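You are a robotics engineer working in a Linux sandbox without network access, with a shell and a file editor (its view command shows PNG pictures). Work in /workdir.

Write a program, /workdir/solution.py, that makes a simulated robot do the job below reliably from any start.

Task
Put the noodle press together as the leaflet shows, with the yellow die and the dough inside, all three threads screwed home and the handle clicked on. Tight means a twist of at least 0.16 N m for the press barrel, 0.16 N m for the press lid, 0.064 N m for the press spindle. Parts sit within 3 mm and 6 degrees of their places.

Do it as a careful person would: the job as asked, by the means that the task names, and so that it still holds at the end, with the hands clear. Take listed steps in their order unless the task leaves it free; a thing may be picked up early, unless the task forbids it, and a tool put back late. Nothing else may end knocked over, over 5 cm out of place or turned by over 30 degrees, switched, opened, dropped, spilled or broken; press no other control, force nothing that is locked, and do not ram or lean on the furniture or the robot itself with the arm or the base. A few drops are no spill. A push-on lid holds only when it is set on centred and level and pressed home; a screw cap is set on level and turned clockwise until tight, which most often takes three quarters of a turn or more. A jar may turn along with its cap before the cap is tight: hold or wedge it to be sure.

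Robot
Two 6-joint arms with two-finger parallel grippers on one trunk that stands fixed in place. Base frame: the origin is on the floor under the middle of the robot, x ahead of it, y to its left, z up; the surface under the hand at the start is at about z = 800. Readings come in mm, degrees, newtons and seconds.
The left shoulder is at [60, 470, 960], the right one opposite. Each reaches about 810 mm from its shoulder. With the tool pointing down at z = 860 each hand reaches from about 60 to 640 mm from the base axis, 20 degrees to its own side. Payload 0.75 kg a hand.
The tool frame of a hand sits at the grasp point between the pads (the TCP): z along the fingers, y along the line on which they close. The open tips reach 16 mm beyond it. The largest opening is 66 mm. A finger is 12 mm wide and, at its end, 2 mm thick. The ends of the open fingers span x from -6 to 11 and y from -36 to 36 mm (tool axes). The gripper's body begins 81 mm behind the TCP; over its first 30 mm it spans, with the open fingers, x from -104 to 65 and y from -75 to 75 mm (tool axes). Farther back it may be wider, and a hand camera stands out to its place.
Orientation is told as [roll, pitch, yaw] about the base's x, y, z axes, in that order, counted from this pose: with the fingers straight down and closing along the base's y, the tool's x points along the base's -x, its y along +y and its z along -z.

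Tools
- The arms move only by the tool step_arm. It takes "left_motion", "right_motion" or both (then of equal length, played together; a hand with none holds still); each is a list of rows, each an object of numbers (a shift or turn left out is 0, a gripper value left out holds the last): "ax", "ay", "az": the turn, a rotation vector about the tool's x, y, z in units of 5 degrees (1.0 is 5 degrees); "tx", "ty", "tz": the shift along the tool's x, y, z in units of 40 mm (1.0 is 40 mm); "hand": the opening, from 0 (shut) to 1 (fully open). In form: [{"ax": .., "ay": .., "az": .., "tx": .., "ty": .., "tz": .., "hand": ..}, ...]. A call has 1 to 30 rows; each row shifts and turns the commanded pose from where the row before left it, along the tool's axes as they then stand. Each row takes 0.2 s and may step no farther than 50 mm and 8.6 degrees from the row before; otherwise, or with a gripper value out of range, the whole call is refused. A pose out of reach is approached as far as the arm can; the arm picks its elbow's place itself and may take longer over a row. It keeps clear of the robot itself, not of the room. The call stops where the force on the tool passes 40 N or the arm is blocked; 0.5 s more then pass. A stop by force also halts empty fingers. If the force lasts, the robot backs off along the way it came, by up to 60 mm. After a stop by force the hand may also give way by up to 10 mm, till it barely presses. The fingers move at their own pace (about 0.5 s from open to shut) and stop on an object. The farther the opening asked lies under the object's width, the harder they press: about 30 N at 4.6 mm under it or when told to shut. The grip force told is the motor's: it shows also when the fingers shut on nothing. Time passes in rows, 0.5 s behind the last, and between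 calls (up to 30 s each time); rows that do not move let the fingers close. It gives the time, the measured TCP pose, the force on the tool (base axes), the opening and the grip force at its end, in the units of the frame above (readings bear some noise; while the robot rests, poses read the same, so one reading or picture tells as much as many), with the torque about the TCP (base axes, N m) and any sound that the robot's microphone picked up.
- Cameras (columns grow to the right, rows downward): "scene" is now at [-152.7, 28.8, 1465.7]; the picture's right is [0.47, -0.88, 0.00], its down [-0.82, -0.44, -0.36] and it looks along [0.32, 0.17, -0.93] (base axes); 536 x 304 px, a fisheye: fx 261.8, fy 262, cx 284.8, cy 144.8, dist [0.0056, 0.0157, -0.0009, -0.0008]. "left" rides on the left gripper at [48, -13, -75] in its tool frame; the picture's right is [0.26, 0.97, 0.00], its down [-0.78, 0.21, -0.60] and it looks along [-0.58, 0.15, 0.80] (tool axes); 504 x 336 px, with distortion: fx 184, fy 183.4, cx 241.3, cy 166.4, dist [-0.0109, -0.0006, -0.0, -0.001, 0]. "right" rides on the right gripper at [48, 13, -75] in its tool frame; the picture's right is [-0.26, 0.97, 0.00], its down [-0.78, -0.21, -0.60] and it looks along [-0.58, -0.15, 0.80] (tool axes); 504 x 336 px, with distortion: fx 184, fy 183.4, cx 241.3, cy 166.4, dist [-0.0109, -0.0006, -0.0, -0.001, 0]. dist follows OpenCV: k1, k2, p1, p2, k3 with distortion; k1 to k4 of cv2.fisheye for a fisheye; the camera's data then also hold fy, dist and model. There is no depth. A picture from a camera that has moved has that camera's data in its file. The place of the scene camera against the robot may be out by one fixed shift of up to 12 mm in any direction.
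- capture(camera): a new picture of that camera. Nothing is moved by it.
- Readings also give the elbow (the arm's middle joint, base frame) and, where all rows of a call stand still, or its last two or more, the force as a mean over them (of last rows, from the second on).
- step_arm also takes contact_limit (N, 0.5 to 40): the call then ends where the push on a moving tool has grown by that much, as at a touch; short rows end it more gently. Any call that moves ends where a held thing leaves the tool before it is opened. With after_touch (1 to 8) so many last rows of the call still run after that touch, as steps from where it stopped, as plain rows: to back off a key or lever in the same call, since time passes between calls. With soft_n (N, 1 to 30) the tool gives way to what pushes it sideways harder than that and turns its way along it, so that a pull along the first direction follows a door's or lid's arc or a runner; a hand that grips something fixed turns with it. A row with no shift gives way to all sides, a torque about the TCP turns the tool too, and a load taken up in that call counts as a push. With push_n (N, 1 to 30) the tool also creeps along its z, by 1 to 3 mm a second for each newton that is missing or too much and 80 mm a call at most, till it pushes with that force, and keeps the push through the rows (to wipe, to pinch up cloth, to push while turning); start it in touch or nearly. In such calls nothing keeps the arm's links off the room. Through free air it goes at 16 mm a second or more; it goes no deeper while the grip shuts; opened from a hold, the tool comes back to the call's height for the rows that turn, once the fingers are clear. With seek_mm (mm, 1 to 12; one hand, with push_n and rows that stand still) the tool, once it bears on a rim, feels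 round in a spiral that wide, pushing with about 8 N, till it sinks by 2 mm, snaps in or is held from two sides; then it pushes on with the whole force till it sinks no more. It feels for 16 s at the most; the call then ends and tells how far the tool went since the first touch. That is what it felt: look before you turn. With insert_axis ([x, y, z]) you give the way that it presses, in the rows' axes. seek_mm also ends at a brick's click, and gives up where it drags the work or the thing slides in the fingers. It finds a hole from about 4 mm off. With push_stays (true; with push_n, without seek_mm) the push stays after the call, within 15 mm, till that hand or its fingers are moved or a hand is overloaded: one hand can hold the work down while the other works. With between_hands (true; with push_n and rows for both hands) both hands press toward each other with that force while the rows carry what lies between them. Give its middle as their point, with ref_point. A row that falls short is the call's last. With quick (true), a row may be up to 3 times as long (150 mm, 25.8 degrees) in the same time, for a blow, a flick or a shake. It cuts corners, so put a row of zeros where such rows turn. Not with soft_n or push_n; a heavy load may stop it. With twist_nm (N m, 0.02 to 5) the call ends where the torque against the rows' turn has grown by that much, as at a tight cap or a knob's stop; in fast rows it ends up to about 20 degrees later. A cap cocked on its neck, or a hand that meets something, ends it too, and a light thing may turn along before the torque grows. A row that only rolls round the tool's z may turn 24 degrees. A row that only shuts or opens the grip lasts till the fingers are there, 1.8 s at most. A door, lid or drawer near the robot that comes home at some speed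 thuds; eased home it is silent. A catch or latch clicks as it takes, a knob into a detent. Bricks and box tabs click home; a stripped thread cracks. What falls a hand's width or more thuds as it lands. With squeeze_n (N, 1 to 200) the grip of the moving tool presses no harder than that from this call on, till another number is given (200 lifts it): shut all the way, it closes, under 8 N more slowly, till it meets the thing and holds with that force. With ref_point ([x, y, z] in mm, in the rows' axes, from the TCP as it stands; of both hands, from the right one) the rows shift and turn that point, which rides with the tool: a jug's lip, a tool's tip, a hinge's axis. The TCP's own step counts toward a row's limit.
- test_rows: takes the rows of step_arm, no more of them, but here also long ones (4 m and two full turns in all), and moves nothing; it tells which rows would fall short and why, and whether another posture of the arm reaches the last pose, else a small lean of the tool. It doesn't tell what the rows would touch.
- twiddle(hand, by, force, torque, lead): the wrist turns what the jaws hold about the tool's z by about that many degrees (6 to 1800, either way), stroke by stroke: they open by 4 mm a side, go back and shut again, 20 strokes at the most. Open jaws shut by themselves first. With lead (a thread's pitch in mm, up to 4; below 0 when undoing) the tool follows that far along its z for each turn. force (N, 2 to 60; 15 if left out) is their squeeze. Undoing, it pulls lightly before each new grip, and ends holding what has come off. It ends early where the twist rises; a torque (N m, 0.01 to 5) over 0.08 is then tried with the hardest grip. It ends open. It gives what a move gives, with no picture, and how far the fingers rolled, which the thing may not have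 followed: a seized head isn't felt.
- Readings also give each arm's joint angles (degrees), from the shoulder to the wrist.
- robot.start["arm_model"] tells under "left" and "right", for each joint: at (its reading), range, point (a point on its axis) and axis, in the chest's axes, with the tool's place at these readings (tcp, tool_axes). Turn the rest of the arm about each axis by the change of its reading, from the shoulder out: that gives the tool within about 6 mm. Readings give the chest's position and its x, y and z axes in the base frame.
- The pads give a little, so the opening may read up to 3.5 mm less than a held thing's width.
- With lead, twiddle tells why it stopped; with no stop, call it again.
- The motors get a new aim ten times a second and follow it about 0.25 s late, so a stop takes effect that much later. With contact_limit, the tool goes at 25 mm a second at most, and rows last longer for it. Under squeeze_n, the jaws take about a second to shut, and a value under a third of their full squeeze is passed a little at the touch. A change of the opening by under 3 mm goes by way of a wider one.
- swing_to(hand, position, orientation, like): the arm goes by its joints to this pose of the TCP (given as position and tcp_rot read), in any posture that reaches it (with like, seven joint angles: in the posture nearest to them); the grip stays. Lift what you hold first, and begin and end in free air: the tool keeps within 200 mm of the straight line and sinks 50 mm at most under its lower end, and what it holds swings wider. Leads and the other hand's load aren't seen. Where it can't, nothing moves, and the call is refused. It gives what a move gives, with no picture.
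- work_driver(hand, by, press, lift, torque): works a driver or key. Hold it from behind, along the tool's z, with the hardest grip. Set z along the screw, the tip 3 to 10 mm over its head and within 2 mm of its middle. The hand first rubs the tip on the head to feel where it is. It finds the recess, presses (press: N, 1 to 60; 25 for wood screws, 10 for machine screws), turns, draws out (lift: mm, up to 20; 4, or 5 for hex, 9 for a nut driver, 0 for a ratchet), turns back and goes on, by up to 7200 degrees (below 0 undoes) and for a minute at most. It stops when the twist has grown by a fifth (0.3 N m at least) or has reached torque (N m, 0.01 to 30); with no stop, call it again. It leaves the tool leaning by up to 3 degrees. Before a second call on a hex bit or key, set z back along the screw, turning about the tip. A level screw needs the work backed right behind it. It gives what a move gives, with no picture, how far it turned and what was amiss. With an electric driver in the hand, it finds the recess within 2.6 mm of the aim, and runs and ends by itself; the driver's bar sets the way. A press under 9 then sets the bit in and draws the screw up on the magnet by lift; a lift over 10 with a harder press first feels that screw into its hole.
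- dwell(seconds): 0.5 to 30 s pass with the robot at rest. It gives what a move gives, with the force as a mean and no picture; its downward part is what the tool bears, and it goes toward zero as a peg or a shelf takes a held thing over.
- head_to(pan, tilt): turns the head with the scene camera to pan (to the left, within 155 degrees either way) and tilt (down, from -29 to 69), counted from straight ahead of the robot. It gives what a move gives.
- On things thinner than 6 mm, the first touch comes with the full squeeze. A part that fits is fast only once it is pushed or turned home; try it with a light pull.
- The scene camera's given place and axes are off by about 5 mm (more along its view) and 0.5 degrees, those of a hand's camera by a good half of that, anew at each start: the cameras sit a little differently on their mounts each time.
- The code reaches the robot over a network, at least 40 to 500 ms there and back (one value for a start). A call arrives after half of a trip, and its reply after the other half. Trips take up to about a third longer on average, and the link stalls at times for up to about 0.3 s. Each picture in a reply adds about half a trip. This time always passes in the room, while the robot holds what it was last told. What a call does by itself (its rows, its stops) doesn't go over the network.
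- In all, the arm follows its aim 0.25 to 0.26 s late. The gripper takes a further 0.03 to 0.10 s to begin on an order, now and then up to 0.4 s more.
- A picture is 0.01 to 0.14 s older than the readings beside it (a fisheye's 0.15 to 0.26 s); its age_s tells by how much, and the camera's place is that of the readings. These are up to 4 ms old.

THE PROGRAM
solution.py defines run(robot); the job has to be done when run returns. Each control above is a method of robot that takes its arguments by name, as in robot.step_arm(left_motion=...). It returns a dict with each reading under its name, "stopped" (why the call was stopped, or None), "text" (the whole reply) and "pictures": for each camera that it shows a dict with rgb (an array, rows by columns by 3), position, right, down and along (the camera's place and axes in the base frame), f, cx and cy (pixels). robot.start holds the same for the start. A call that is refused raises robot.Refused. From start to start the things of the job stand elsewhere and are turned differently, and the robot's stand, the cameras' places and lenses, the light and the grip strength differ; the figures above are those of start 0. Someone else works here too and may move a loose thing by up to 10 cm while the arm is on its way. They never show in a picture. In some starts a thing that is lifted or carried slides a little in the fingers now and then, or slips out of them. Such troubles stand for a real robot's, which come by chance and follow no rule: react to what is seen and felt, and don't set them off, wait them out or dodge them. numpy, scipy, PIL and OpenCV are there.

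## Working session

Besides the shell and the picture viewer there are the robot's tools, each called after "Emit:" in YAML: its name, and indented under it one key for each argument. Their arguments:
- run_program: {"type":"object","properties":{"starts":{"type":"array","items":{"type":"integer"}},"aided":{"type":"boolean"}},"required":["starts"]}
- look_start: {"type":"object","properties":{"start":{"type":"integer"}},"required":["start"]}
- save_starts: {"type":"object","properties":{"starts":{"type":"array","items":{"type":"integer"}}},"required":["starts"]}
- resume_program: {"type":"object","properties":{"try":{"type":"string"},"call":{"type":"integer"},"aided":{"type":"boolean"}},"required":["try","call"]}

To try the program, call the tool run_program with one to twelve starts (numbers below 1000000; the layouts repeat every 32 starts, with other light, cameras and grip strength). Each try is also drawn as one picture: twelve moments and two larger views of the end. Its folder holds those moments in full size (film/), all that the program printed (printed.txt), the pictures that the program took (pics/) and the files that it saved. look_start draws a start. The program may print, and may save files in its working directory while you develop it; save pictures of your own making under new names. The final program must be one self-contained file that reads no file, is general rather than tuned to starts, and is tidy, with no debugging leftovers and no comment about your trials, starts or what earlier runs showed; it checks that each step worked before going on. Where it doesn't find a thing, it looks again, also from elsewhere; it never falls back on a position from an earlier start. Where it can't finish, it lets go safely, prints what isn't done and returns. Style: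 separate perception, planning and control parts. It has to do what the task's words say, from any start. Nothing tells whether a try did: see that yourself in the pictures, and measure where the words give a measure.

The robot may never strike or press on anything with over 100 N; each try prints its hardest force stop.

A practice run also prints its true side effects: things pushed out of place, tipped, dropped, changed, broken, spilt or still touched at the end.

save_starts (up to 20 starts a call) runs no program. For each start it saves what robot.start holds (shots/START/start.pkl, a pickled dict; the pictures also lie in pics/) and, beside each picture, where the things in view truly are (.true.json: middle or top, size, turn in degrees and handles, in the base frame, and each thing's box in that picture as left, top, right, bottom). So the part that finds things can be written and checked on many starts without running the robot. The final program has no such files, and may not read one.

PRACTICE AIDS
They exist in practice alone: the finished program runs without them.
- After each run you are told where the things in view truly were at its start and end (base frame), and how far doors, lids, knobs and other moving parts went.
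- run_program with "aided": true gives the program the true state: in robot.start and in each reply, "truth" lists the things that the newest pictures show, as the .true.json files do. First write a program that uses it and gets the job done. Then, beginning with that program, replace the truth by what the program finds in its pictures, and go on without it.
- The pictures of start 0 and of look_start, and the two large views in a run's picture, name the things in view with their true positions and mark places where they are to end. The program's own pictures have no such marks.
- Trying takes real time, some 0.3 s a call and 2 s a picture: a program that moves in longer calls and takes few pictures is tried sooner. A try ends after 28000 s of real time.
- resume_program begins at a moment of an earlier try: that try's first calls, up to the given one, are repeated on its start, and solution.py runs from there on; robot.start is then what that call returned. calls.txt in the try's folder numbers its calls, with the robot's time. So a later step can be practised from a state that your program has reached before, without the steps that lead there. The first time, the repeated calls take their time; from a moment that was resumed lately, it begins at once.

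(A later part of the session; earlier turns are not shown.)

```bash
cd /workdir; cat src/b_models.py; dev/f 035_start152 '> carry_out piston' 'ZZZ' 70
```

```text
# ======================================================================================
# Models of the things and of the robot
# ======================================================================================

COUNTER = 800.0
BOARD = 10.0        # the thickness of the boards
DOWN = pose(rotation=np.diag([-1.0, 1.0, -1.0]))
PINCH = shift(1, 0, 11)     # where the fingertips bear, in the tool's frame
SIDEWAYS = pose(rotation=np.array([Y, Z, X]).T)
LEG = [(-72, 0), (72, 0), (72, 8), (30, 62), (-30, 62), (-72, 8)]


@dataclass(frozen=True, eq=False)
class Grip:
    """A way to hold a part: the tool's pose in the part's frame, and the width between the fingers."""
    tool: np.ndarray
    width: float
    cost: float


def grips(height, width, leans, rise=0.0, frame=np.eye(4), cost=0.0):
    """Grips across the axis at a height, the tool leaning from the axis.

    A leaning grip sits higher by rise, and its tips reach past the axis so that the part cannot squirt out.
    """
    past = min(width / 9, (width - 22) / 4)
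    return [Grip(frame @ shift(np.sign(lean) * past * ramp(abs(lean), 0, 45), 0, height + rise * ramp(abs(lean), 0, 45))
                 @ turn(Y, -lean) @ DOWN @ inv(PINCH), width, cost + abs(lean) / 90 + 0.4 * (lean < 0)) for lean in leans]


def under_grips(height, width):
    """Grips across the axis at a height, for a part that stands on its head."""
    return grips(0, width, (0, 15, 30, -15), rise=1.5, frame=shift(z=height) @ turn(X, 180), cost=1)


@dataclass(frozen=True, eq=False)
class Part:
    """A thing on the counter. It stands on z = 0; a part of the press has its axis along z, the way it goes in."""
    name: str
    solids: list
    sure: float             # the score from which a fit to the pictures is believed
    tilts: tuple = (0,)     # at which it may come to rest
    turns: float = 0.0      # the range of turns about its axis that look different
    grips: list = ()        # the first is the plain one from above

    @cached_property
    def skin(self):
        return np.vstack([solid.skin(max(7, solid.ball[1] / 8)) for solid in self.solids])

    @cached_property
    def height(self):
        return self.skin[:, 2].max()

    @cached_property
    def squat(self):
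        """Whether it is too flat to rest safely on its side."""
        return self.height < 1.2 * max(solid.radius for solid in self.solids)

    def middle(self, where):
        return apply(where, Z * self.height / 2)

    def upended(self, where):
        return where @ shift(z=self.height) @ turn(X, 180)

    def lowest(self, where):
        return apply(where, self.skin)[:, 2].min()

    def resting(self, tilted, bearing=0.0):
        """The pose in which it rests on z = 0 with its middle over the origin."""
        where = turn(Z, bearing) @ turn(X, tilted) @ shift(z=-self.height / 2)
        return shift(z=-self.lowest(where)) @ where

    @cached_property
    def postures(self):
        """Resting poses, close enough together to find any other from."""
        radius = np.linalg.norm(self.skin - Z * self.height / 2, axis=1).max()
        found = []
        for angle in self.tilts:
            span = 360 if angle % 180 else self.turns
            count = np.radians(span) * radius / 9 * (1 if self.turns else np.sin(np.radians(angle)))
            bearings = np.linspace(-span / 2, span / 2, max(1, round(count)), endpoint=False)
            found += [self.resting(angle, bearing) for bearing in bearings]
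        return found


LEANS = (0, 15, 30, 40, 50, 60, -15, -30, -45)
STEEP = (75, 90, -60, -90)
BACKWARDS = (110, 125, 140, -115, -135)

STAND = Part("stand", [Solid("red", 62, 70, polygon=rounded_rectangle(85, 40, 12)),
                       Solid("red", 69.6, 83.6, polygon=LEG, frame=SIDEWAYS, ribs=True),
                       Solid("red", -83.6, -69.6, polygon=LEG, frame=SIDEWAYS, ribs=True),
                       Solid("steel", 70, 82, 21.7, bore=16.1)],
             0.55, turns=180, grips=grips(79.5, 43.4, (0, 15, 30), rise=3))
PLATE_RIM = STAND.solids[0].edges(np.zeros(3), 25)[0]
DIE = Part("die", [Solid("yellow", 0, 6.8, 15.2), Solid("yellow", 6.8, 15.5, 22, fillet=0.2)],
           0.55, (0, 24, 90, 156, 180), grips=grips(14.5, 44, LEANS) + grips(12, 44, STEEP + BACKWARDS) + under_grips(6.5, 44))
BARREL = Part("barrel", [Solid("steel", 0, 89, 25.5, bore=22.6), Solid("steel", 89, 100.3, 25.5, bore=22.6)],
              0.5, (0, 12, 90), grips=grips(78, 51.2, LEANS[:6] + STEEP, rise=-14) + grips(36, 51.2, BACKWARDS)
              + grips(78, 51.2, LEANS[6:], rise=-14, cost=2))       # with these the camera looks into the bore
DOUGH = Part("dough", [Solid("beige", 0, 49.3, 20.4, fillet=2.7)],
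             0.45, (0, 22, 48, 70, 90), grips=grips(43, 41, LEANS + STEEP, rise=-4))
PISTON = Part("piston", [Solid("black", 0, 10.7, 22.3, fillet=0.2), Solid("black", 10.7, 23, 11.3, fillet=0.5)],
              0.4, (0, 21, 90, 138, 180),
              grips=grips(20, 22, LEANS, rise=2.5) + grips(7, 44, STEEP + BACKWARDS + (45, -45), cost=1) + under_grips(2, 44))
LID = Part("lid", [Solid("red", 0, 17.3, 29.1), Solid("red", 17.3, 31.6, 12.6, bore=6.7), Solid("red", 0, 1, 25.6)],
           0.45, (0, 15, 90, 140, 180),
           grips=grips(27.5, 26, LEANS, rise=3) + grips(10, 59.2, STEEP + BACKWARDS + (45, -45), cost=1) + under_grips(5, 59.2))
SPINDLE = Part("spindle", [Solid("steel", 0, 63, 5.8), Solid("steel", 63, 78.5, 12.5), Solid("steel", 78.5, 92, 4.9)],
               0.36, (0, 84), grips=grips(69, 26, (0, 15, 30, -7, -50, 45, 60) + STEEP + BACKWARDS, rise=1.5)
               + grips(69, 26, (-15, -30, -40), rise=1.5, cost=3))     # with these the collar hides the foot from the camera
HANDLE = Part("handle", [Solid("black", 0, 31.6, 11.8, fillet=0.5),
                         Solid("brown", -56.5, 56.5, 7.8, frame=shift(z=24) @ SIDEWAYS, fillet=3.5)],
              0.38, (0, 90, 180), turns=180,
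              grips=grips(20, 24, LEANS + BACKWARDS, rise=2) + [
                  grip for roll, flip in product((-35, 35, -90, 90, -145, 145, 180), (0, 180))
                  for grip in grips(2, 16, (0, 30), frame=shift(26, 0, 24) @ turn(X, roll) @ turn(Z, flip), cost=1.5)])
PARTS = (DIE, LID, HANDLE, BARREL, DOUGH, PISTON, SPINDLE)      # the plainest to see first

LEAFLET = Part("leaflet", [Solid("white", -210, 210, polygon=face, frame=turn(Z, -90) @ SIDEWAYS, ribs=True)
                           for face in (rectangle(-96, 96, 0, 1), [(-96, 0), (-95, 0), (39, 265), (38, 265)])],
               0.4, turns=30)
HOLDER = Part("holder", [Solid("white", 0, 30, 12, bore=6)], 0.3)


@dataclass(frozen=True)
class Thread:
    """How a part is screwed on."""
    pitch: float
    binding: float          # the twist (N m) at which running it down ends
    tight: float            # the twist to which it is then tightened
    wrench: Grip            # the grip for that


@dataclass(frozen=True)
class Step:
    """A step of the leaflet. Levels are those of the part's foot over the counter."""
    part: Part
    rim: float              # where it may first touch the press
    rest: float             # where it rests once it is set on
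    home: float             # where it ends
    leeway: float           # by how much it may be higher than rest and still count as set on
    thread: Thread = None

    @property
    def inside(self):
        """Whether the part goes into the barrel."""
        return self.rim - self.rest > 20

    @property
    def hover(self):
        """The level at which it is lined up; a part that goes inside is hard to tell from the barrel's mouth near it."""
        return self.rim + (36 if self.inside else 20)

    @property
    def shallow(self):
        """Whether it goes on too little for the camera to tell."""
        return self.rim - self.rest < 4

    def has_gone_on(self, where, attempt):
        """Whether a part in the hand may be let go at that pose on the press; the fingers may keep it from going all the way."""
        wedged = attempt > 1 and not self.inside and norm(where[:2, 3]) < 1.3 and where[2, 3] < self.rim - 0.7
        return wedged or where[2, 3] < self.rest + self.leeway

    def holds(self, fit):
        """Whether a fit in the stand's frame shows the part set on: centred, upright and low enough."""
        least, lean = (0.4, 4.2) if self.thread else (0.25, 8)
        return (fit.score > least and norm(self.part.middle(fit.pose)[:2]) < 4 and tilt(fit.pose) < lean
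                and self.home - 5 < fit.pose[2, 3] < self.rest + min(self.leeway, 5) + 1)


STEPS = (Step(DIE, 82, 76, 76, 3),
         Step(BARREL, 92, 79, 70, 4, Thread(3, 0.22, 0.35, BARREL.grips[0])),
         Step(DOUGH, 170, 92, 92, 60),
         Step(PISTON, 170, 142, 142, 20),
         Step(LID, 170, 167, 158, 3, Thread(3, 0.18, 0.35, grips(10, 59.2, [0])[0])),
         Step(SPINDLE, 189, 187, 167, 4.5, Thread(5, 0.1, 0.16, SPINDLE.grips[0])),
         Step(HANDLE, 259, 248, 245, 5))
HANDHOLDS = {STAND: STAND.grips, BARREL: grips(28, 51.2, (0, 15, 30, 45, 60), frame=shift(z=70))}      # for sliding the press

MAX_OPENING = 66.0

# One finger in the tool's frame, with y counted from its inner face, and the rest of the gripper.
FINGER = [Hull([(8, 0.3, 17.5), (-2, 0.1, 17), (8, 2.3, 16), (-2, 2.3, 16), (17, 24, -30), (18, 4, -30),
                (-26, 6.5, -50), (-22, 22, -50), (17, 30, -50), (18, 6, -50)]),
          Hull([(17, 4, -30), (17, 24, -30), (25, 5, -39), (25, 25, -39), (29, 6, -47), (29, 26, -47),
                (29, 6, -56), (29, 26, -56), (24, 8, -80), (24, 30, -80), (-25, 6.5, -50), (-22, 26, -50),
                (-18, 10, -80), (-18, 30, -80)])]
PALM = [box(-32, 30, -75, 75, -115, -78), box(-108, -32, -24, 24, -148, -90), box(30, 68, -28, 28, -115, -70),
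        box(-30, 45, -35, 35, -215, -115)]
# The three edges of a finger that its camera sees against the room.
FINGER_EDGES = [((6.0, 0.4, 17.5), (0.1, 0.2, 17.0), 6), ((-3.4, 0.5, 12.8), (-18.7, 4.7, -30.0), 24),
                ((8.6, 1.9, 14.9), (12.4, 12.5, -6.1), 16)]
BASE_FRONT = 182.0
TRUNK = [box(-300, 125, -560, 560, 700, 900), box(-300, BASE_FRONT, -620, 620, 700, 815)]
MIRROR = np.diag([1.0, -1.0, 1.0, 1.0])


def fingers(opening):
    one = placed(FINGER, shift(y=max(opening, 0) / 2))
    return one + placed(one, MIRROR)


class Arm:
    """Kinematics of one arm as its motors tell them."""

    def __init__(self, side, start):
        model = start["arm_model"][side]
        points = np.array(model["point"]) + start["chest position"]
        self.shoulder, elbow, wrist = points[1], points[3], points[5]
        self.upper, self.fore = norm(elbow - self.shoulder), norm(wrist - elbow)
        self.hand = norm(np.array(model["tcp"]) + start["chest position"] - wrist)
        self.mirror = np.sign(model["axis"][0][2])
        forward = rot(Z * self.mirror * model["at"][0])[:, 0]
        upper = elbow - self.shoulder
        self.crank = np.degrees(np.arctan2(upper @ forward, upper[2])) - model["at"][1]
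        self.low, self.high = np.delete(np.array(model["range"]), 2, axis=0).T

    def links(self, q):
        """The elbow, the wrist and the tool's pose."""
        base = rot(Z * self.mirror * q[0])
        elbow = self.shoulder + base @ rot(Y * (q[1] + self.crank))[:, 2] * self.upper
        fore = base @ rot(Y * (q[1] + q[2]))
        wrist = elbow + fore[:, 2] * self.fore
        tool = fore @ rot(Z * self.mirror * q[3]) @ rot(Y * q[4]) @ rot(Z * self.mirror * q[5])
        return elbow, wrist, pose(wrist + tool[:, 2] * self.hand, tool)

    def forward(self, q):
        return self.links(q)[2]

    def inverse(self, tool):
        """Joint angles with the elbow up and the forearm least rolled; None beyond the arm's length."""
        wrist = tool[:3, 3] - tool[:3, 2] * self.hand - self.shoulder
        span = norm(wrist)
        if not 120 < span < self.upper + self.fore - 0.5:
            return None
        base = heading(wrist)
        raised = np.degrees(np.arccos((self.upper ** 2 + span ** 2 - self.fore ** 2) / (2 * self.upper * span)))
        bent = np.degrees(np.arccos((span ** 2 - self.upper ** 2 - self.fore ** 2) / (2 * self.upper * self.fore)))
        shoulder, elbow = angle_between(wrist, Z) - raised - self.crank, bent + self.crank
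        rest = (rot(Z * base) @ rot(Y * (shoulder + elbow))).T @ tool[:3, :3]
        roll, pitch, spin = heading(rest[:, 2]), angle_between(rest[:, 2], Z), heading([-rest[2, 0], rest[2, 1]])
        if abs(roll) > 90 and pitch < 60:
            roll, pitch, spin = wrap(roll + 180), -pitch, wrap(spin + 180)
        return np.array([self.mirror * base, shoulder, elbow, self.mirror * roll, pitch, self.mirror * spin])

    def room(self, q):
        """How far the joints are from their ends and the elbow from being stretched."""
        return min((q - self.low).min(), (self.high - q).min(), q[2] - self.crank - 12)

    def loads(self, q):
        """Rough torques of the arm's weight on the shoulder and the elbow (N m)."""
        elbow, wrist, tool = self.links(q)
        ahead = rot(Z * self.mirror * q[0])[:, 0]
        masses = np.array([0.8, 0.8, 0.9]) * 9.81e-3
        levers = np.array([(self.shoulder + elbow) / 2, (elbow + wrist) / 2, wrist + 80 * tool[:3, 2]]) @ ahead
        return np.array([masses @ (levers - self.shoulder @ ahead), masses[1:] @ (levers[1:] - elbow @ ahead)])
> carry_out piston t=599.7
@62 examine piston r60 s0.74 [424.9 369.2 831.3] t1 T[421 371 822] t180 y135 z10
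direct 0.23 left w22 lean0 tool-tilt0 hd-10
@63 refine pick n1 s0.76 sh1.00 d[0.6 -1.1 -0.4 0.3 -1.5 -0] 
approach True [0.1 0.4 -0.7 -0.1 0.1 0.1] 
PRINT 633.3 piston: the fingers did not close on it as they should
> carry_out piston t=636.9
@65 examine piston r60 s0.64 [425.9 370.6 834.3] t7 T[422 374 822] t180 y135 z10
direct 0.25 left w22 lean0 tool-tilt7 hd103
@66 refine pick n1 s0.75 sh1.00 d[1.3 0.1 -2.6 0.3 0.4 -0] 
approach True [0.2 -0.5 0 0 0 -0.1] 
PRINT 665.2 piston: the fingers did not close on it as they should
> carry_out piston t=668.8
@68 examine piston r60 s0.69 [419.8 372.4 833.3] t7 T[417 376 822] t180 y131 z10
direct 0.27 left w22 lean0 tool-tilt7 hd70
@69 refine pick n1 s0.75 sh1.00 d[0.2 0.5 -1.1 1.2 -0.8 -0] 
approach True [0.2 0.2 -0.6 -0.1 0 -0.2] 
PRINT 695.8 piston: the fingers did not close on it as they should
> carry_out piston t=699.4
@71 examine piston r60 s0.65 [417.5 373.2 833.4] t7 T[415 376 822] t180 y131 z10
direct 0.34 left w22 lean0 tool-tilt7 hd52
@72 refine pick n1 s0.75 sh1.00 d[0.1 -0.7 -2.9 -0.6 2 -0] 
approach True [-0.5 0.4 -0.1 0.2 -0.5 0.1] 
PRINT 733.1 piston: the fingers did not close on it as they should
> carry_out piston t=736.7
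@74 examine piston r60 s0.77 [415.6 377.5 832.4] t3 T[412 379 822] t180 y133 z10
direct 3.23 left w22 lean0 tool-tilt0 hd-117
@75 refine pick n1 s0.77 sh1.00 d[1 -1.4 -1.3 0.2 -1.7 0] 
approach True [0.4 -0.1 -0.4 -0.1 0 0] 
PRINT 767.1 piston: the fingers did not close on it as they should
> carry_out piston t=770.7
@77 examine piston r60 s0.67 [415.8 384.2 834.8] t9 T[414 387 822] t180 y131 z10
direct 1.32 left w22 lean15 tool-tilt21 hd-30
@78 refine pick n1 s0.74 sh1.00 d[-0.9 -0.7 -2.4 0.1 0.2 -0] 
approach True [-0.6 0.5 0.3 0 0 -0.1] 
PRINT 805.1 piston: the fingers did not close on it as they should
> carry_out piston t=808.7
@80 examine piston r60 s0.77 [433.8 393 833.3] t4 T[430 395 822] t180 y119 z10
direct 0.24 left w22 lean0 tool-tilt0 hd-90
@81 refine pick n1 s0.78 sh1.00 d[-0.4 -1.3 -2 0.6 -1.5 -0] 
approach True [0.1 1 -0.5 0 -0.3 -0] 
PRINT 837.4 piston: the fingers did not close on it as they should
> carry_out piston t=841
@83 examine piston r60 s0.66 [438.8 379.7 832.5] t6 T[435 384 822] t180 y116 z10
direct 1.26 left w22 lean30 tool-tilt28 hd-130
@84 refine pick n1 s0.74 sh1.00 d[-0.2 1 -1.4 -0.1 0.6 -0] 
approach True [-0.4 0.3 -0.6 0 -0.1 -0] 
PRINT 870.9 piston: the fingers did not close on it as they should
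> carry_out piston t=874.6
@86 examine piston r60 s0.75 [444.8 375.8 833.1] t4 T[441 378 822] t180 y116 z10
direct 2.35 left w22 lean45 tool-tilt45 hd-82
@87 refine pick n1 s0.61 sh1.00 d[-4.1 0.4 -4.3 0.1 -2 0] 
approach True [-0.2 -0.1 0.6 0.1 0.2 -0.1] 
PRINT 904 piston: the fingers did not close on it as they should
PRINT 913 Not done: piston lid spindle handle
END t 913 320.114252106
```

```bash
cd /workdir; grep -n "^def \|^class " src/c_vision.py; sed -n '/^def distinct/,/^def witnesses/p' src/c_vision.py | head -90
```

```text
12:def blur(image, sigma):
16:def sample(image, uv):
23:def told_pose(picture):
29:class View:
123:def gradients(image):
127:def edge_directions(lab, faint):
134:def doubled(normals):
139:class Outline:
157:def outline(view, solids, where, screens=(), pixels=3.0, whole=False):
177:def find_edges(view, uv, normals, sigma):
191:class Fit:
204:def agreement(view, solids, line, strict):
221:def refine(views, solids, guess, spread=(30, 30, 30, 8, 8, 8), sigmas=(4, 3, 2, 1.5, 1, 1, 0.8), screens=(), slack=0.0,
259:def likelihood(where):
264:def search(view, part, centres, reach, screens=()):
304:def distinct(part, fits, count, per_place):
316:def examine(part, views, centre, reach, screens=(), slack=1.5, guesses=()):
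332:def witnesses(part, where, views, screens, count=3):
346:def thread_on_top(view, barrel, screens):
366:def fit_mount(shots, nominal):
393:def search_stand(view, solids, guess, reach):
417:class Calibration:
def distinct(part, fits, count, per_place):
    """The first fits that differ from each other, with no more than per_place at one place."""
    kept = []
    for fit in fits:
        near = [other for other in kept if norm(part.middle(other.pose) - part.middle(fit.pose)) < 22]
        if len(near) < per_place and all(angle_between(other.pose[:3, 2], fit.pose[:3, 2]) > 14 for other in near):
            kept.append(fit)
            if len(kept) == count:
                break
    return kept


def examine(part, views, centre, reach, screens=(), slack=1.5, guesses=()):
    """The best fit of the part near a place, in any posture, as judged by all the views."""
    def fitted(where):
        return refine(views, part.solids, where, (10, 10, 10, 12, 12, 12), (5, 3, 2, 1.5, 1, 0.8), screens, slack, strict=True)

    def merit(fit):
        return fit.merit * likelihood(fit.pose)

    found = [fit.pose for view in views[-2:] for fit in distinct(part, search(view, part, [centre], reach, screens), 4, 3)]
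    best = max(map(fitted, found + list(guesses)), key=merit, default=Fit(pose(centre)))
    if best.score and 180 in part.tilts:        # turned over about its widest piece, it has much the same outline
        widest = max(part.solids, key=lambda solid: solid.ball[1])
        best = max(best, fitted(best.pose @ about(widest.ball[0], rot(X * 180))), key=merit)
    return best


def witnesses(part, where, views, screens, count=3):
```

```bash
cd /workdir; dev/f 035_start147 '> carry_out die' '> screw barrel' 50; echo ......; dev/f 035_start147 'topple piston' '> carry_out lid' 200 | grep -v '^direct\|^approach\|^@[0-9]* refine' | head -50
```

```text
> carry_out die t=210.8
dragging now 9.17 by [-42.5 32.5 0] 1.03 left w43.4 lean0 tool-tilt0 hd0 across0.01
PRINT 216.4 die: the arm was stopped on its way
> carry_out die t=220.1
dragging now 9.17 by [-42.5 32.5 0] 1.03 left w43.4 lean0 tool-tilt0 hd0 across0.01
approach True [0.4 -0.9 0.1 0.3 0.3 -0] 
dragging now 1.03 stay 
@28 examine die r60 s0.90 [450.4 328.7 817.1] t1 T[450 326 818] t0 y177 z10
@30 examine die r60 s0.83 [450.3 329.2 816.7] t1 T[450 326 818] t0 y177 z10
direct 0.94 left w44 lean0 tool-tilt0 hd174
@31 refine pick n1 s0.97 sh1.00 d[1.9 0.5 -1.6 0.9 -1.9 -0] 
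approach True [0.7 0.9 1.1 -0.2 0.4 -0.1] 
@32 refit_held die s0.89 sh0.87 d[1.4 0.7 1.3 0.3 -2 0] [452.7 329.4 867.2] t2 T[451 326 870] t0 y176 z62 
dragging now 1.03 stay 
> set_on die t=285.1
@33 refit_held die s0.85 sh0.88 d[-0.7 -0.4 1.4 -1.1 0.5 -0] [392 107.6 909.9] t1 T[389 106 911] t2 y129 z102 
@34 refit_held die s0.85 sh0.88 d[-0.1 -0.1 0 -0.7 0.3 0] [394.8 107.2 896.7] t1 T[392 105 898] t2 y129 z89 
lower 78.7 (to 70) miss[0.2 -0.5] touch[393.2 105.9 888.9] 
@35 refit_held die s0.88 sh0.89 d[-0.1 0.3 -0.1 0.7 0.3 0] [393.9 106.2 886.1] t1 T[391 104 887] t2 y128 z78 
find_on_press die s0.99 sh0.84 [-0.5 -0.8 74.9] t2.8 T[391 103 884] t0 y128 z76 
> carry_out barrel t=302.2
@38 examine barrel r60 s0.72 [523 -134.9 859.5] t0 T[519 -138 860] t0 y-48 z10
direct 3.12 right w51.2 lean60 tool-tilt60 hd97
@39 refine pick n1 s0.80 sh1.00 d[0.1 0.7 1.9 0 -0.2 0] 
approach True [-3.6 -2.6 3.2 0 -0.4 0.8] 
@40 refit_held barrel s0.81 sh1.00 d[0.6 0.8 -0.9 0.4 -0.1 0.3] [520.8 -135.6 903] t0 T[516 -139 902] t0 y-47 z52 
> set_on barrel t=340.4
@41 refit_held barrel s0.74 sh1.00 d[0.1 -0.3 -0.1 -0.2 0 -0.1] [397 105.4 962.8] t1 T[396 104 963] t1 y-128 z113 
@42 refit_held barrel s0.72 sh1.00 d[-0.1 -0.1 0 0 0 -0.1] [393.5 104.8 949.7] t0 T[392 104 950] t0 y-128 z100 
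lower 77.9 (to 73) miss[-0.6 0] touch[398.8 107.4 938.4] 
@43 refit_held barrel s0.72 sh1.00 d[0.4 0.4 -0.1 0.4 -0.4 -0] [392.8 105.1 928.3] t0 T[391 104 929] t0 y-128 z79 
find_on_press barrel s0.78 sh1.00 [-0.3 0.2 77.4] t0.8 T[391 104 929] t0 y-125 z79
> screw barrel t=367.3
......
topple piston 4.019667272263377 left w22 lean60 tool-tilt41 hd67
@65 refit_held piston s0.49 sh0.89 d[0.7 0.4 0.2 0.2 0.5 -0] [482 441.8 868.3] t20 T[481 439 867] t21 y167 z47
lower 5.9 (to -26) miss[-7.1 -22.5] touch[404.2 307.8 834.5] 
> carry_out piston t=625.9
dragging now 1.07 stay 
@67 examine piston r60 s0.52 [419.3 296.1 824.3] t27 T[414 297 826] t133 y145 z-4
PRINT 651.8 piston: the fingers did not close on it as they should
> carry_out piston t=655.2
dragging now 1.07 stay 
@70 examine piston r60 s0.62 [446.2 350.2 831.3] t5 T[445 349 822] t180 y171 z10
@72 examine piston r60 s0.68 [445.4 351.3 831.9] t5 T[445 349 822] t180 y171 z10
PRINT 697.4 piston: the fingers did not close on it as they should
> carry_out piston t=700.8
dragging now 1.07 stay 
@75 examine piston r60 s0.67 [444.4 355.4 829.7] t37 T[444 349 822] t180 y173 z10
PRINT 731.9 piston: the fingers did not close on it as they should
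> carry_out piston t=735.3
dragging now 1.07 stay 
@78 examine piston r60 s0.74 [425.8 342.9 832.7] t3 T[424 341 822] t180 y-169 z10
PRINT 765.8 piston: the fingers did not close on it as they should
> carry_out piston t=769.2
dragging now 1.07 stay 
@81 examine piston r60 s0.76 [410.1 374.9 818.9] t172 T[408 373 822] t180 y176 z10
@83 examine piston r60 s0.52 [411.1 374.1 832.8] t7 T[408 373 822] t180 y176 z10
PRINT 808.2 piston: the fingers did not close on it as they should
> carry_out piston t=811.6
dragging now 1.07 stay 
@86 examine piston r60 s0.53 [405.4 369.5 832.7] t8 T[405 369 822] t180 y170 z10
PRINT 837.4 piston: the fingers did not close on it as they should
> carry_out piston t=841
dragging now 1.07 stay 
@89 examine piston r60 s0.63 [406.4 371.7 832.5] t8 T[407 371 822] t180 y172 z10
PRINT 878.4 piston: the fingers did not close on it as they should
> carry_out piston t=881.8
dragging now 1.07 stay 
@92 examine piston r60 s0.92 [421.5 356.9 817.3] t179 T[421 354 822] t180 y173 z10
relay 3.39 left w44 lean180 tool-tilt1 hd134
@94 refit_held piston s0.60 sh0.82 d[1 -0.5 -1.8 -0.8 0.3 -0] [423.9 355.2 868.4] t179 T[421 354 872] t180 y173 z60 
> hand_over piston t=918
handing at [406 150 1060] z[0 -0.9 -0.5] x[-0.7 0.4 -0.6] right w22 lean40 tool-tilt40 hd-90
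@95 refit_held piston s0.62 sh0.83 d[-0.2 0 -0.1 0.2 0 -0] [406.9 137.1 1047.4] t120 T[404 140 1048] t120 y159 z216 
refine pick n2 s0.62 sh1.00 d[0 0 0 0 0 0] 
@98 refit_held piston s0.83 sh0.80 d[-0.5 -0.2 0.9 0.1 -0.4 0] [405.6 141.1 1053.4] t120 T[404 140 1054] t120 y158 z221 
> set_on piston t=956.6
@99 refit_held piston s0.65 sh0.80 d[0.2 0 -0.1 0 0 0] [253.4 105.2 1032.3] t0 T[251 106 1033] t1 y-36 z221 
@100 refit_held piston s0.74 sh0.80 d[0.1 -0.1 0 -0.2 0 0] [390.5 102.2 1020] t1 T[388 101 1021] t1 y-36 z208 
lower 158.7 (to 154) miss[0.3 0.3] touch[392.9 104.6 979.8] 
find_on_press piston s0.37 sh0.30 [0.2 -0.1 142.7] t1 T[391 104 954] t0 y-36 z142 
@105 examine lid r60 s0.89 [444.4 -342.2 816.8] t0 T[440 -344 815] t0 y-99 z0
topple lid inf none
```

```bash
cd /workdir; grep -n -B14 -A3 'PRINT 216.4' runs/035_start147/log.txt | cut -c1-260; echo; grep -n -B8 -A1 'die: the arm was stopped' runs/035_start152/log.txt | cut -c1-260 | head -30
```

```text
94-  #64 203.2 step {'left_mo': 7} [368.7, 324.4, 832.3] [4.3, -57.7, -23.8] F [-2.2, 0.4, 11.3] T [0.02, 0.07, 0.04] o 41.9 29.0  
95-  #65 204.4 step {'left_mo': 12, 'contact': 4} [371.3, 324.0, 832.5] [4.2, -57.7, -23.8] F [1.8, -1.3, -0.4] T [0.05, 0.08, -0.01] o 41.9 28.7 stopped in row 2 (left hand): the force on the tool changed by as much as was asked; the commanded pose now lies o
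96-  #66 205.3 step {'left_mo': 1} [373.1, 323.4, 832.1] [4.1, -57.7, -23.8] F [-3.8, 1.3, 6.8] T [-0.02, -0.06, -0.01] o 41.9 28.3  
97-bears False z835.1 
98-  #67 208.0 step {'left_mo': 10, 'contact': 4} [401.3, 317.6, 832.5] [4.4, -56.8, -23.6] F [-3.4, 0.6, 5.1] T [0.0, -0.08, 0.01] o 41.9 28.7  
99-lower 4.0 (to -26) miss[24.  -5.6] touch[415.7 327.4 828.6] 
100-> release 
101-  #68 209.2 step {'left_mo': 1} [400.7, 318.4, 830.3] [4.3, -56.2, -23.5] F [-2.0, 1.2, 1.2] T [0.0, -0.11, 0.05] o 49.9 0.0  
102-  #69 210.8 step {'left_mo': 5} [365.2, 328.3, 857.5] [4.4, -56.8, -23.3] F [2.4, -0.4, -4.8] T [-0.05, -0.07, -0.03] o 49.9 0.0  
103-> carry_out die t=210.8 cpu=156
104-dragging now 9.17 by [-42.5  32.5   0. ] 1.03 left w43.4 lean0 tool-tilt0 hd0 across0.01 cpu1.1
105-  #70 212.8 step {'left_mo': 1} [364.5, 327.6, 857.1] [4.8, -56.7, -24.2] F [2.2, -1.2, -2.5] T [0.02, 0.08, 0.01] o 61.8 0.0  
106-route 3 
107-  #71 216.4 step {'left_mo': 29} [396.1, 240.9, 943.0] [12.3, -49.0, -50.2] F [-2.4, 2.2, -0.2] T [0.01, -0.11, 0.06] o 61.8 0.0  {'left hand out of reach, approached as far as the arm can': "row 12 (row 12: the arm can't take that pose from this posture; 
108:PRINT 216.4 die: the arm was stopped on its way
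109-> recover 
110-  #72 217.5 dwel {'seconds': 0.5} [396.3, 240.7, 943.2] [12.2, -49.0, -50.1] F [-2.2, 1.1, 0.7] T [0.02, -0.09, 0.05] o 61.8 0.0  
111-  #73 219.3 step {'left_mo': 4} [379.1, 253.8, 962.9] [11.6, -49.1, -49.5] F [2.8, -1.6, -1.6] T [-0.04, -0.06, -0.01] o 61.8 0.1  

88-  #60 202.2 step {'left_mo': 2, 'contact': 6} [326.8, 117.8, 824.3] [-1.2, 46.7, -111.3] F [-0.7, 0.3, 0.8] T [0.0, -0.02, -0.01] o 62.0 0.0  
89-approach True [ 0.1 -0.4  0.7 -0.1 -0.2 -0. ] 
90-  #61 203.9 step {'left_mo': 1} [326.8, 117.9, 824.2] [-1.1, 46.7, -111.1] F [1.5, -0.9, 0.3] T [0.06, 0.0, 0.02] o 42.0 33.0  
91-  #62 205.6 step {'left_mo': 5} [327.0, 116.4, 874.6] [-0.9, 46.6, -110.7] F [1.0, -0.9, -2.8] T [-0.09, 0.01, -0.06] o 42.0 32.5  
92-  #63 capture left 24
93-refit_held die s0.97 sh0.87 d[ 1.2  0.  -0.4 -0.2  0.3  0.1] [326.9 114.5 858. ] t0 T[326 117 859] t0 y-82 z51 
94-route 3 
95-  #64 216.7 step {'left_mo': 30} [378.9, 396.7, 962.2] [7.6, -53.1, -22.0] F [2.3, 0.7, 0.5] T [0.08, 0.09, 0.0] o 42.0 32.7  {'left hand out of reach, approached as far as the arm can': "row 24 (row 24: the arm can't take that pose from this posture; short
96:PRINT 216.7 die: the arm was stopped on its way
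97-> recover 
```

```bash
cd /workdir; grep -c 'arm was stopped' runs/03[1-5]_*/log.txt | grep -v ':0'; grep -h PRINT runs/035_start145/log.txt runs/035_start148/log.txt runs/035_start150/log.txt | cut -c1-120
```

```text
runs/032_start67/log.txt:2
runs/032_start77/log.txt:1
runs/033_start111/log.txt:1
runs/033_start125/log.txt:1
runs/034_start132/log.txt:1
runs/034_start137/log.txt:1
runs/034_start138/log.txt:2
runs/034_start140/log.txt:2
runs/035_start145/log.txt:5
runs/035_start147/log.txt:1
runs/035_start148/log.txt:1
runs/035_start150/log.txt:2
runs/035_start152/log.txt:1
PRINT 713.9 piston: the fingers met something on the way to it
PRINT 773.9 piston: the arm was stopped on its way
PRINT 870.3 piston: it cannot be set on the way it is held
PRINT 1113.7 lid: the arm was stopped on its way
PRINT 1196.4 lid: it is no longer where it was
PRINT 1232.4 lid: it is no longer where it was
PRINT 1272.8 lid: it is no longer where it was
PRINT 1310.1 lid: the other hand cannot take it
PRINT 1373.1 lid: the arm was stopped on its way
PRINT 1405.2 lid: it is no longer where it was
PRINT 1433.7 lid: the arm was stopped on its way
PRINT 1455.7 lid: the arm was stopped on its way
PRINT 1484.0 Not done: lid, spindle, handle
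PRINT 614.2 piston: the arm was stopped on its way
PRINT 848.3 lid: it cannot be set on the way it is held
PRINT 506.3 dough: it slipped out of the fingers
PRINT 540.9 dough: the arm was stopped on its way
PRINT 578.5 dough: the arm was stopped on its way
PRINT 705.3 piston: there is no way for the arm
```

```bash
cd /workdir; for f in runs/03[2-5]_*/log.txt; do grep -B1 'PRINT.*arm was stopped' $f | grep -v '^--' | sed "s|^|${f:5:12} |" | sed 's/ F \[/ F[/; s/ T \[[^]]*\]//' | cut -c1-420; done
```

```text
032_start67/   #94 233.9 step {'left_mo': 20} [407.4, -28.1, 935.6] [-0.7, -11.2, -60.5] F[-2.6, 2.9, -1.3] o 0.0 10.6 stopped in row 1 (left hand): the held thing left the tool; the commanded pose is now the measured one 
032_start67/ PRINT 233.9 barrel: the arm was stopped on its way
032_start67/   #200 451.2 step {'left_mo': 14} [379.4, 298.8, 1056.5] [-0.8, 2.9, -42.6] F[3.6, -1.6, 1.4] o 0.0 16.0 stopped in row 11 (left hand): the held thing left the tool; the commanded pose is now the measured one {'heard': 'thud'}
032_start67/ PRINT 451.2 dough: the arm was stopped on its way
032_start77/   #209 408.8 step {'left_mo': 30} [365.8, 534.4, 1034.8] [-4.3, 15.9, 79.8] F[2.2, 1.6, 2.0] o 0.0 17.3 stopped in row 13 (left hand): the held thing left the tool; the commanded pose is now the measured one {'heard': 'thud'}
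032_start77/ PRINT 408.8 piston: the arm was stopped on its way
033_start111   #235 549.1 step {'left_mo': 10} [387.8, 527.6, 959.0] [-11.4, -51.3, 24.0] F[0.3, 1.4, 0.9] o 24.8 30.0  {'left hand out of reach, approached as far as the arm can': "row 5 (row 5: the arm can't take that pose from this posture; short by 21.0 mm and 1.0 degrees)"}
033_start111 PRINT 549.1 lid: the arm was stopped on its way
033_start125   #299 670.8 step {'right_m': 25} [406.9, -282.1, 1009.1] [-4.4, 37.2, -6.9] F[0.6, 0.6, 1.0] o 0.0 18.7 stopped in row 7 (right hand): the held thing left the tool; the commanded pose is now the measured one 
033_start125 PRINT 670.8 lid: the arm was stopped on its way
034_start132   #270 587.0 step {'left_mo': 30} [433.2, 535.0, 954.3] [7.5, -49.5, -2.0] F[-0.6, 0.9, 1.6] o 25.0 33.5  {'left hand out of reach, approached as far as the arm can': "row 30 (row 30: the arm can't take that pose from this posture; short by 19.0 mm and 0.0 degrees)"}
034_start132 PRINT 587.0 lid: the arm was stopped on its way
034_start137   #569 1097.6 step {'right_m': 27} [356.4, 26.3, 1179.4] [81.8, -15.6, -29.4] F[2.0, 2.7, -1.5] o 22.3 0.1  {'right hand out of reach, approached as far as the arm can': "row 11 (row 11: the arm can't take that pose from this posture; short by 4.0 mm and 1.0 degrees)"}
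034_start137 PRINT 1097.6 handle: the arm was stopped on its way
034_start138   #265 595.5 step {'left_mo': 20} [393.0, 11.0, 1036.8] [0.6, 21.5, 174.8] F[-4.0, 5.0, -2.1] o 0.0 22.2 stopped in row 10 (left hand): the held thing left the tool; the commanded pose is now the measured one {'heard': 'thud'}
034_start138 PRINT 595.5 lid: the arm was stopped on its way
034_start138   #347 832.1 step {'left_mo': 24} [329.1, 308.7, 948.2] [1.8, -51.5, -33.5] F[0.6, -0.1, 1.1] o 57.7 28.3  {'left hand out of reach, approached as far as the arm can': "row 19 (row 19: the arm can't take that pose from this posture; short by 17.0 mm and 0.0 degrees)"}
034_start138 PRINT 832.1 lid: the arm was stopped on its way
034_start140   #133 387.0 step {'right_m': 24} [526.0, -272.9, 995.9] [-3.1, 52.4, -70.8] F[5.0, -0.9, 0.5] o 0.0 17.0 stopped in row 11 (right hand): the held thing left the tool; the commanded pose is now the measured one {'heard': 'thud'}
034_start140 PRINT 387.0 barrel: the arm was stopped on its way
034_start140   #296 752.3 step {'left_mo': 23} [492.0, 291.3, 916.4] [3.2, -1.8, -141.8] F[-1.1, -0.2, -0.8] o 0.0 18.5 stopped in row 1 (left hand): the held thing left the tool; the commanded pose is now the measured one 
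034_start140 PRINT 752.3 dough: the arm was stopped on its way
035_start145   #283 773.9 step {'right_m': 30} [305.3, -67.4, 916.4] [47.8, 6.4, -36.1] F[1.1, 2.4, -1.2] o 40.0 0.1  {'right hand out of reach, approached as far as the arm can': "row 15 (row 15: the arm can't take that pose from this posture; short by 6.0 mm and 2.0 degrees)"}
035_start145 PRINT 773.9 piston: the arm was stopped on its way
035_start145   #393 1113.7 step {'left_mo': 30} [356.7, 322.0, 1077.9] [1.6, -7.5, -29.4] F[0.9, -1.0, 1.9] o 0.0 16.7 stopped in row 9 (left hand): the held thing left the tool; the commanded pose is now the measured one 
035_start145 PRINT 1113.7 lid: the arm was stopped on its way
035_start145   #483 1373.1 step {'right_m': 24} [375.4, -241.2, 1031.1] [61.9, 5.5, -57.1] F[0.3, 0.6, 1.4] o 66.0 0.0  {'right hand out of reach, approached as far as the arm can': "row 18 (row 18: the arm can't take that pose from this posture; short by 23.0 mm and 7.0 degrees)"}
035_start145 PRINT 1373.1 lid: the arm was stopped on its way
035_start145   #503 1433.7 step {'right_m': 24} [357.7, -228.7, 1042.2] [63.7, 9.4, -55.7] F[-0.7, 0.5, 1.5] o 66.0 0.1  {'right hand out of reach, approached as far as the arm can': "row 18 (row 18: the arm can't take that pose from this posture; short by 8.0 mm and 3.0 degrees)"}
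035_start145 PRINT 1433.7 lid: the arm was stopped on its way
035_start145   #509 1455.7 step {'left_mo': 30} [451.4, 87.5, 1122.8] [-55.9, -61.6, 14.2] F[1.9, 0.3, -1.7] o 58.0 18.9  {'left hand out of reach, approached as far as the arm can': "row 10 (row 10: the arm can't take that pose from this posture; short by 18.0 mm and 4.0 degrees)"}
035_start145 PRINT 1455.7 lid: the arm was stopped on its way
035_start147   #71 216.4 step {'left_mo': 29} [396.1, 240.9, 943.0] [12.3, -49.0, -50.2] F[-2.4, 2.2, -0.2] o 61.8 0.0  {'left hand out of reach, approached as far as the arm can': "row 12 (row 12: the arm can't take that pose from this posture; short by 8.0 mm and 2.0 degrees)"}
035_start147 PRINT 216.4 die: the arm was stopped on its way
035_start148   #279 614.2 step {'left_mo': 30} [420.5, 367.6, 959.4] [21.6, -47.8, -43.2] F[3.9, -1.0, -1.1] o 20.3 33.1  {'left hand out of reach, approached as far as the arm can': "row 21 (row 21: the arm can't take that pose from this posture; short by 17.0 mm and 7.0 degrees)"}
035_start148 PRINT 614.2 piston: the arm was stopped on its way
035_start150   #249 540.9 step {'left_mo': 15} [400.0, 284.4, 1055.3] [0.5, 3.3, -30.6] F[3.5, -1.4, 2.6] o 0.0 15.7 stopped in row 9 (left hand): the held thing left the tool; the commanded pose is now the measured one {'heard': 'thud'}
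035_start150 PRINT 540.9 dough: the arm was stopped on its way
035_start150   #268 578.5 step {'left_mo': 15} [382.9, 197.6, 1052.1] [0.7, 3.9, -35.0] F[3.9, -2.3, 2.1] o 0.0 15.8 stopped in row 12 (left hand): the held thing left the tool; the commanded pose is now the measured one {'heard': 'thud'}
035_start150 PRINT 578.5 dough: the arm was stopped on its way
035_start152   #64 216.7 step {'left_mo': 30} [378.9, 396.7, 962.2] [7.6, -53.1, -22.0] F[2.3, 0.7, 0.5] o 42.0 32.7  {'left hand out of reach, approached as far as the arm can': "row 24 (row 24: the arm can't take that pose from this posture; short by 9.0 mm and 3.0 degrees)"}
035_start152 PRINT 216.7 die: the arm was stopped on its way
```

```bash
cd /workdir; W=150 dev/s 035_start145 '> hand_over piston' 'PRINT 870' 60 | grep -v '^sight rel\|^stroke'; sed -n '/^class Calibration/,$p' src/c_vision.py
```

```text
> hand_over piston t=654.8
handing at [302 0 1060] z[0 -1 -0.2] x[-0.7 -0.1 0.7] right w22 lean15 tool-tilt15 hd75
@64 refit_held piston s0.61 sh0.84 d[1.3 0.2 -0.3 0.5 0.4 -0.1] [299.4 -16.2 1054] t90 T[298 -13 1059] t89 y-6 z232 
@65 refine pick n1 s0.67 sh1.00 d[3.9 4.9 -1.9 0.3 -0.2 -0] 
@66 refine pick n1 s0.69 sh1.00 d[-0.9 -1.4 -0.1 -0.5 0.3 -0] 
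refine pick n2 s0.68 sh1.00 d[0 0 0 -0.1 0 -0] 
approach False [11.7 -40.3 -10.5 11.4 3.9 0.1] 
PRINT 713.9 piston: the fingers met something on the way to it
> carry_out piston t=719.3
> hand_over piston t=730.1
handing at [302 150 1140] z[0 -0.9 -0.5] x[0 -0.5 0.9] right w22 lean15 tool-tilt15 hd90
@67 refit_held piston s0.61 sh0.83 d[2.8 -0.1 2 0.4 2.8 0] [301.3 131.7 1137.8] t108 T[303 133 1143] t105 y-10 z310 
@68 refine pick n1 s0.67 sh1.00 d[0.9 7.4 2.2 -0.2 1.8 0] 
PRINT 773.9 piston: the arm was stopped on its way
> carry_out piston t=779.6
> hand_over piston t=785.9
handing at [302 0 1060] z[0 -1 -0.2] x[-1 0 0] right w22 lean15 tool-tilt15 hd-90
@69 refit_held piston s0.53 sh0.82 d[0.1 0.1 -0.1 0.5 -0.8 -0] [300.3 -21.5 1059.1] t100 T[298 -19 1064] t99 y180 z232 
@70 refine pick n1 s0.72 sh1.00 d[-4 -1.5 -2.9 -0.3 -1.2 -0] 
@71 refine pick n1 s0.71 sh1.00 d[1.4 0.2 0.8 0.5 0.7 0] 
refine pick n2 s0.72 sh1.00 d[0 0 0 0 0 -0] 
approach True [0.3 -0.8 1.3 0.1 0.1 0.2] 
@72 refit_held piston s0.73 sh0.70 d[0.9 -0.2 -0.7 -0.1 0 -0] [299.8 -18.4 1061.5] t99 T[297 -17 1060] t99 y-179 z228 
> set_on piston t=834.6
@73 refit_held piston s0.68 sh0.70 d[0 0.1 -0.1 0.1 -0.1 0] [299.3 61.7 1016.4] t0 T[297 61 1017] t1 y-87 z204 
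find_press s0.70 sh0.66 d[-3.2 -5.4 0.5 -3.1 1.9 0.2]
observe REJECTED 
> put_down 
resting_place [336 -16 811.5] t0
@74 refit_held piston s0.41 sh0.74 d[-0.7 0.2 -5.4 0.5 1.4 -0] [337.4 -15.6 839.4] t1 T[326 -24 844] t3 y30 z30
lower -3.6 (to -26) miss[0 -0.2] touch[337.3 -16.8 822.3] 
PRINT 870.3 piston: it cannot be set on the way it is held
class Calibration:
    """Learns where the hands and their cameras truly are, and where the stand is, from views of the stand.

    It is an iterated Kalman filter. Per arm it holds six joint offsets, the give of the shoulder and
    the elbow, and the camera's seat on its mount; for the stand it holds x, y and the turn.
    """
    ARM_MEAN = [0] * 6 + [0.1, 0.33] + [0] * 6
    ARM_SPREAD = [1.5, 1.5, 1.5, 3, 3, 3, 0.08, 0.2, 1.8, 1.8, 4, 0.3, 0.3, 0.3]
    SLOTS = {"left": slice(0, 14), "right": slice(14, 28)}
    NOISE = np.diag(np.square([0.4, 0.4, 0.4, 0.25, 0.25, 0.2]))
    SOCKET = shift(z=80)

    def __init__(self, arms, mounts):
        self.arms, self.mounts = arms, mounts
        self.state = np.array(self.ARM_MEAN * 2 + [0] * 3, float)
        self.covariance = np.diag(np.square(self.ARM_SPREAD * 2 + [1] * 3))

    def errors(self, side, q, state=None):
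        own = (self.state if state is None else state)[self.SLOTS[side]]
        return own[:6] + np.concatenate([[0], own[6:8] * self.arms[side].loads(q), [0, 0, 0]])

    def tool(self, side, q, state=None):
        return self.arms[side].forward(q + self.errors(side, q, state))

    def mount(self, side, state=None):
        return nudge(self.mounts[side], (self.state if state is None else state)[self.SLOTS[side]][8:])

    def camera(self, side, q, state=None):
        return self.tool(side, q, state) @ self.mount(side, state)

    def joints(self, side, tool):
        """The readings at which the tool is truly at that pose, or None."""
        true = self.arms[side].inverse(tool)
        return None if true is None else true - self.errors(side, true - self.errors(side, true))

    def stand(self, state=None):
        x, y, yaw = (self.state if state is None else state)[28:]
        return pose((x, y, COUNTER), rot(Z * yaw))

    def set_mount(self, side, step, information):
        slots = np.arange(len(self.state))[self.SLOTS[side]][8:]
        self.state[slots] = step
        self.covariance[slots, :] = self.covariance[:, slots] = 0
        self.covariance[np.ix_(slots, slots)] = (np.linalg.inv(information + np.diag(1 / np.square(self.ARM_SPREAD[8:])))
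                                                 + np.diag(np.square([0.3, 0.3, 0.5, 0, 0, 0])))

    def set_stand(self, where, spread, turned):
        self.state[28:] = [where[0, 3], where[1, 3], heading(where[:3, 0])]
        self.covariance[28:, :] = self.covariance[:, 28:] = 0
        self.loosen_stand(spread, turned)

    def loosen_arm(self, side, share):
        slots = np.arange(len(self.state))[self.SLOTS[side]][:8]
        self.covariance[slots, slots] += np.square(share * np.array(self.ARM_SPREAD[:8]))

    def loosen_stand(self, spread, turned):
        self.covariance[28:, 28:] += np.diag(np.square([spread, spread, turned]))

    def weighed(self, where, information):
        """The stand's pose as seen, drawn towards the known one in those ways that the view tells little of."""
        known = np.diag(1 / np.square([1.5, 1.5, 1.5, 0.5, 0.5, 0.5]))
        return nudge(self.stand(), np.linalg.solve(information + known, information @ offset(self.stand(), where)))

    def observe(self, side, q, seen, information):
        """Takes in the stand's pose as seen from a hand's camera; False if it does not agree with the rest."""
        def miss(state):
            return offset(seen @ self.SOCKET, inv(self.camera(side, q, state)) @ self.stand(state) @ self.SOCKET)

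        lever = np.eye(6)
        lever[0, 4], lever[1, 3] = np.radians(self.SOCKET[2, 3]), -np.radians(self.SOCKET[2, 3])
        noise = self.NOISE + lever @ np.linalg.inv(information + 1e-4 * np.eye(6)) @ lever.T
        state = self.state
        for _ in range(3):
            residual = miss(state)
            jacobian = np.array([miss(state + 0.01 * step) - residual for step in np.eye(len(state))]).T / 0.01
            innovation = -residual + jacobian @ (state - self.state)
            expected = np.linalg.inv(jacobian @ self.covariance @ jacobian.T + noise)
            gain = self.covariance @ jacobian.T @ expected
            state = self.state + gain @ innovation
        if innovation @ expected @ innovation > 40:
            return False
        self.state, self.covariance = state, self.covariance - gain @ jacobian @ self.covariance
        return True
```

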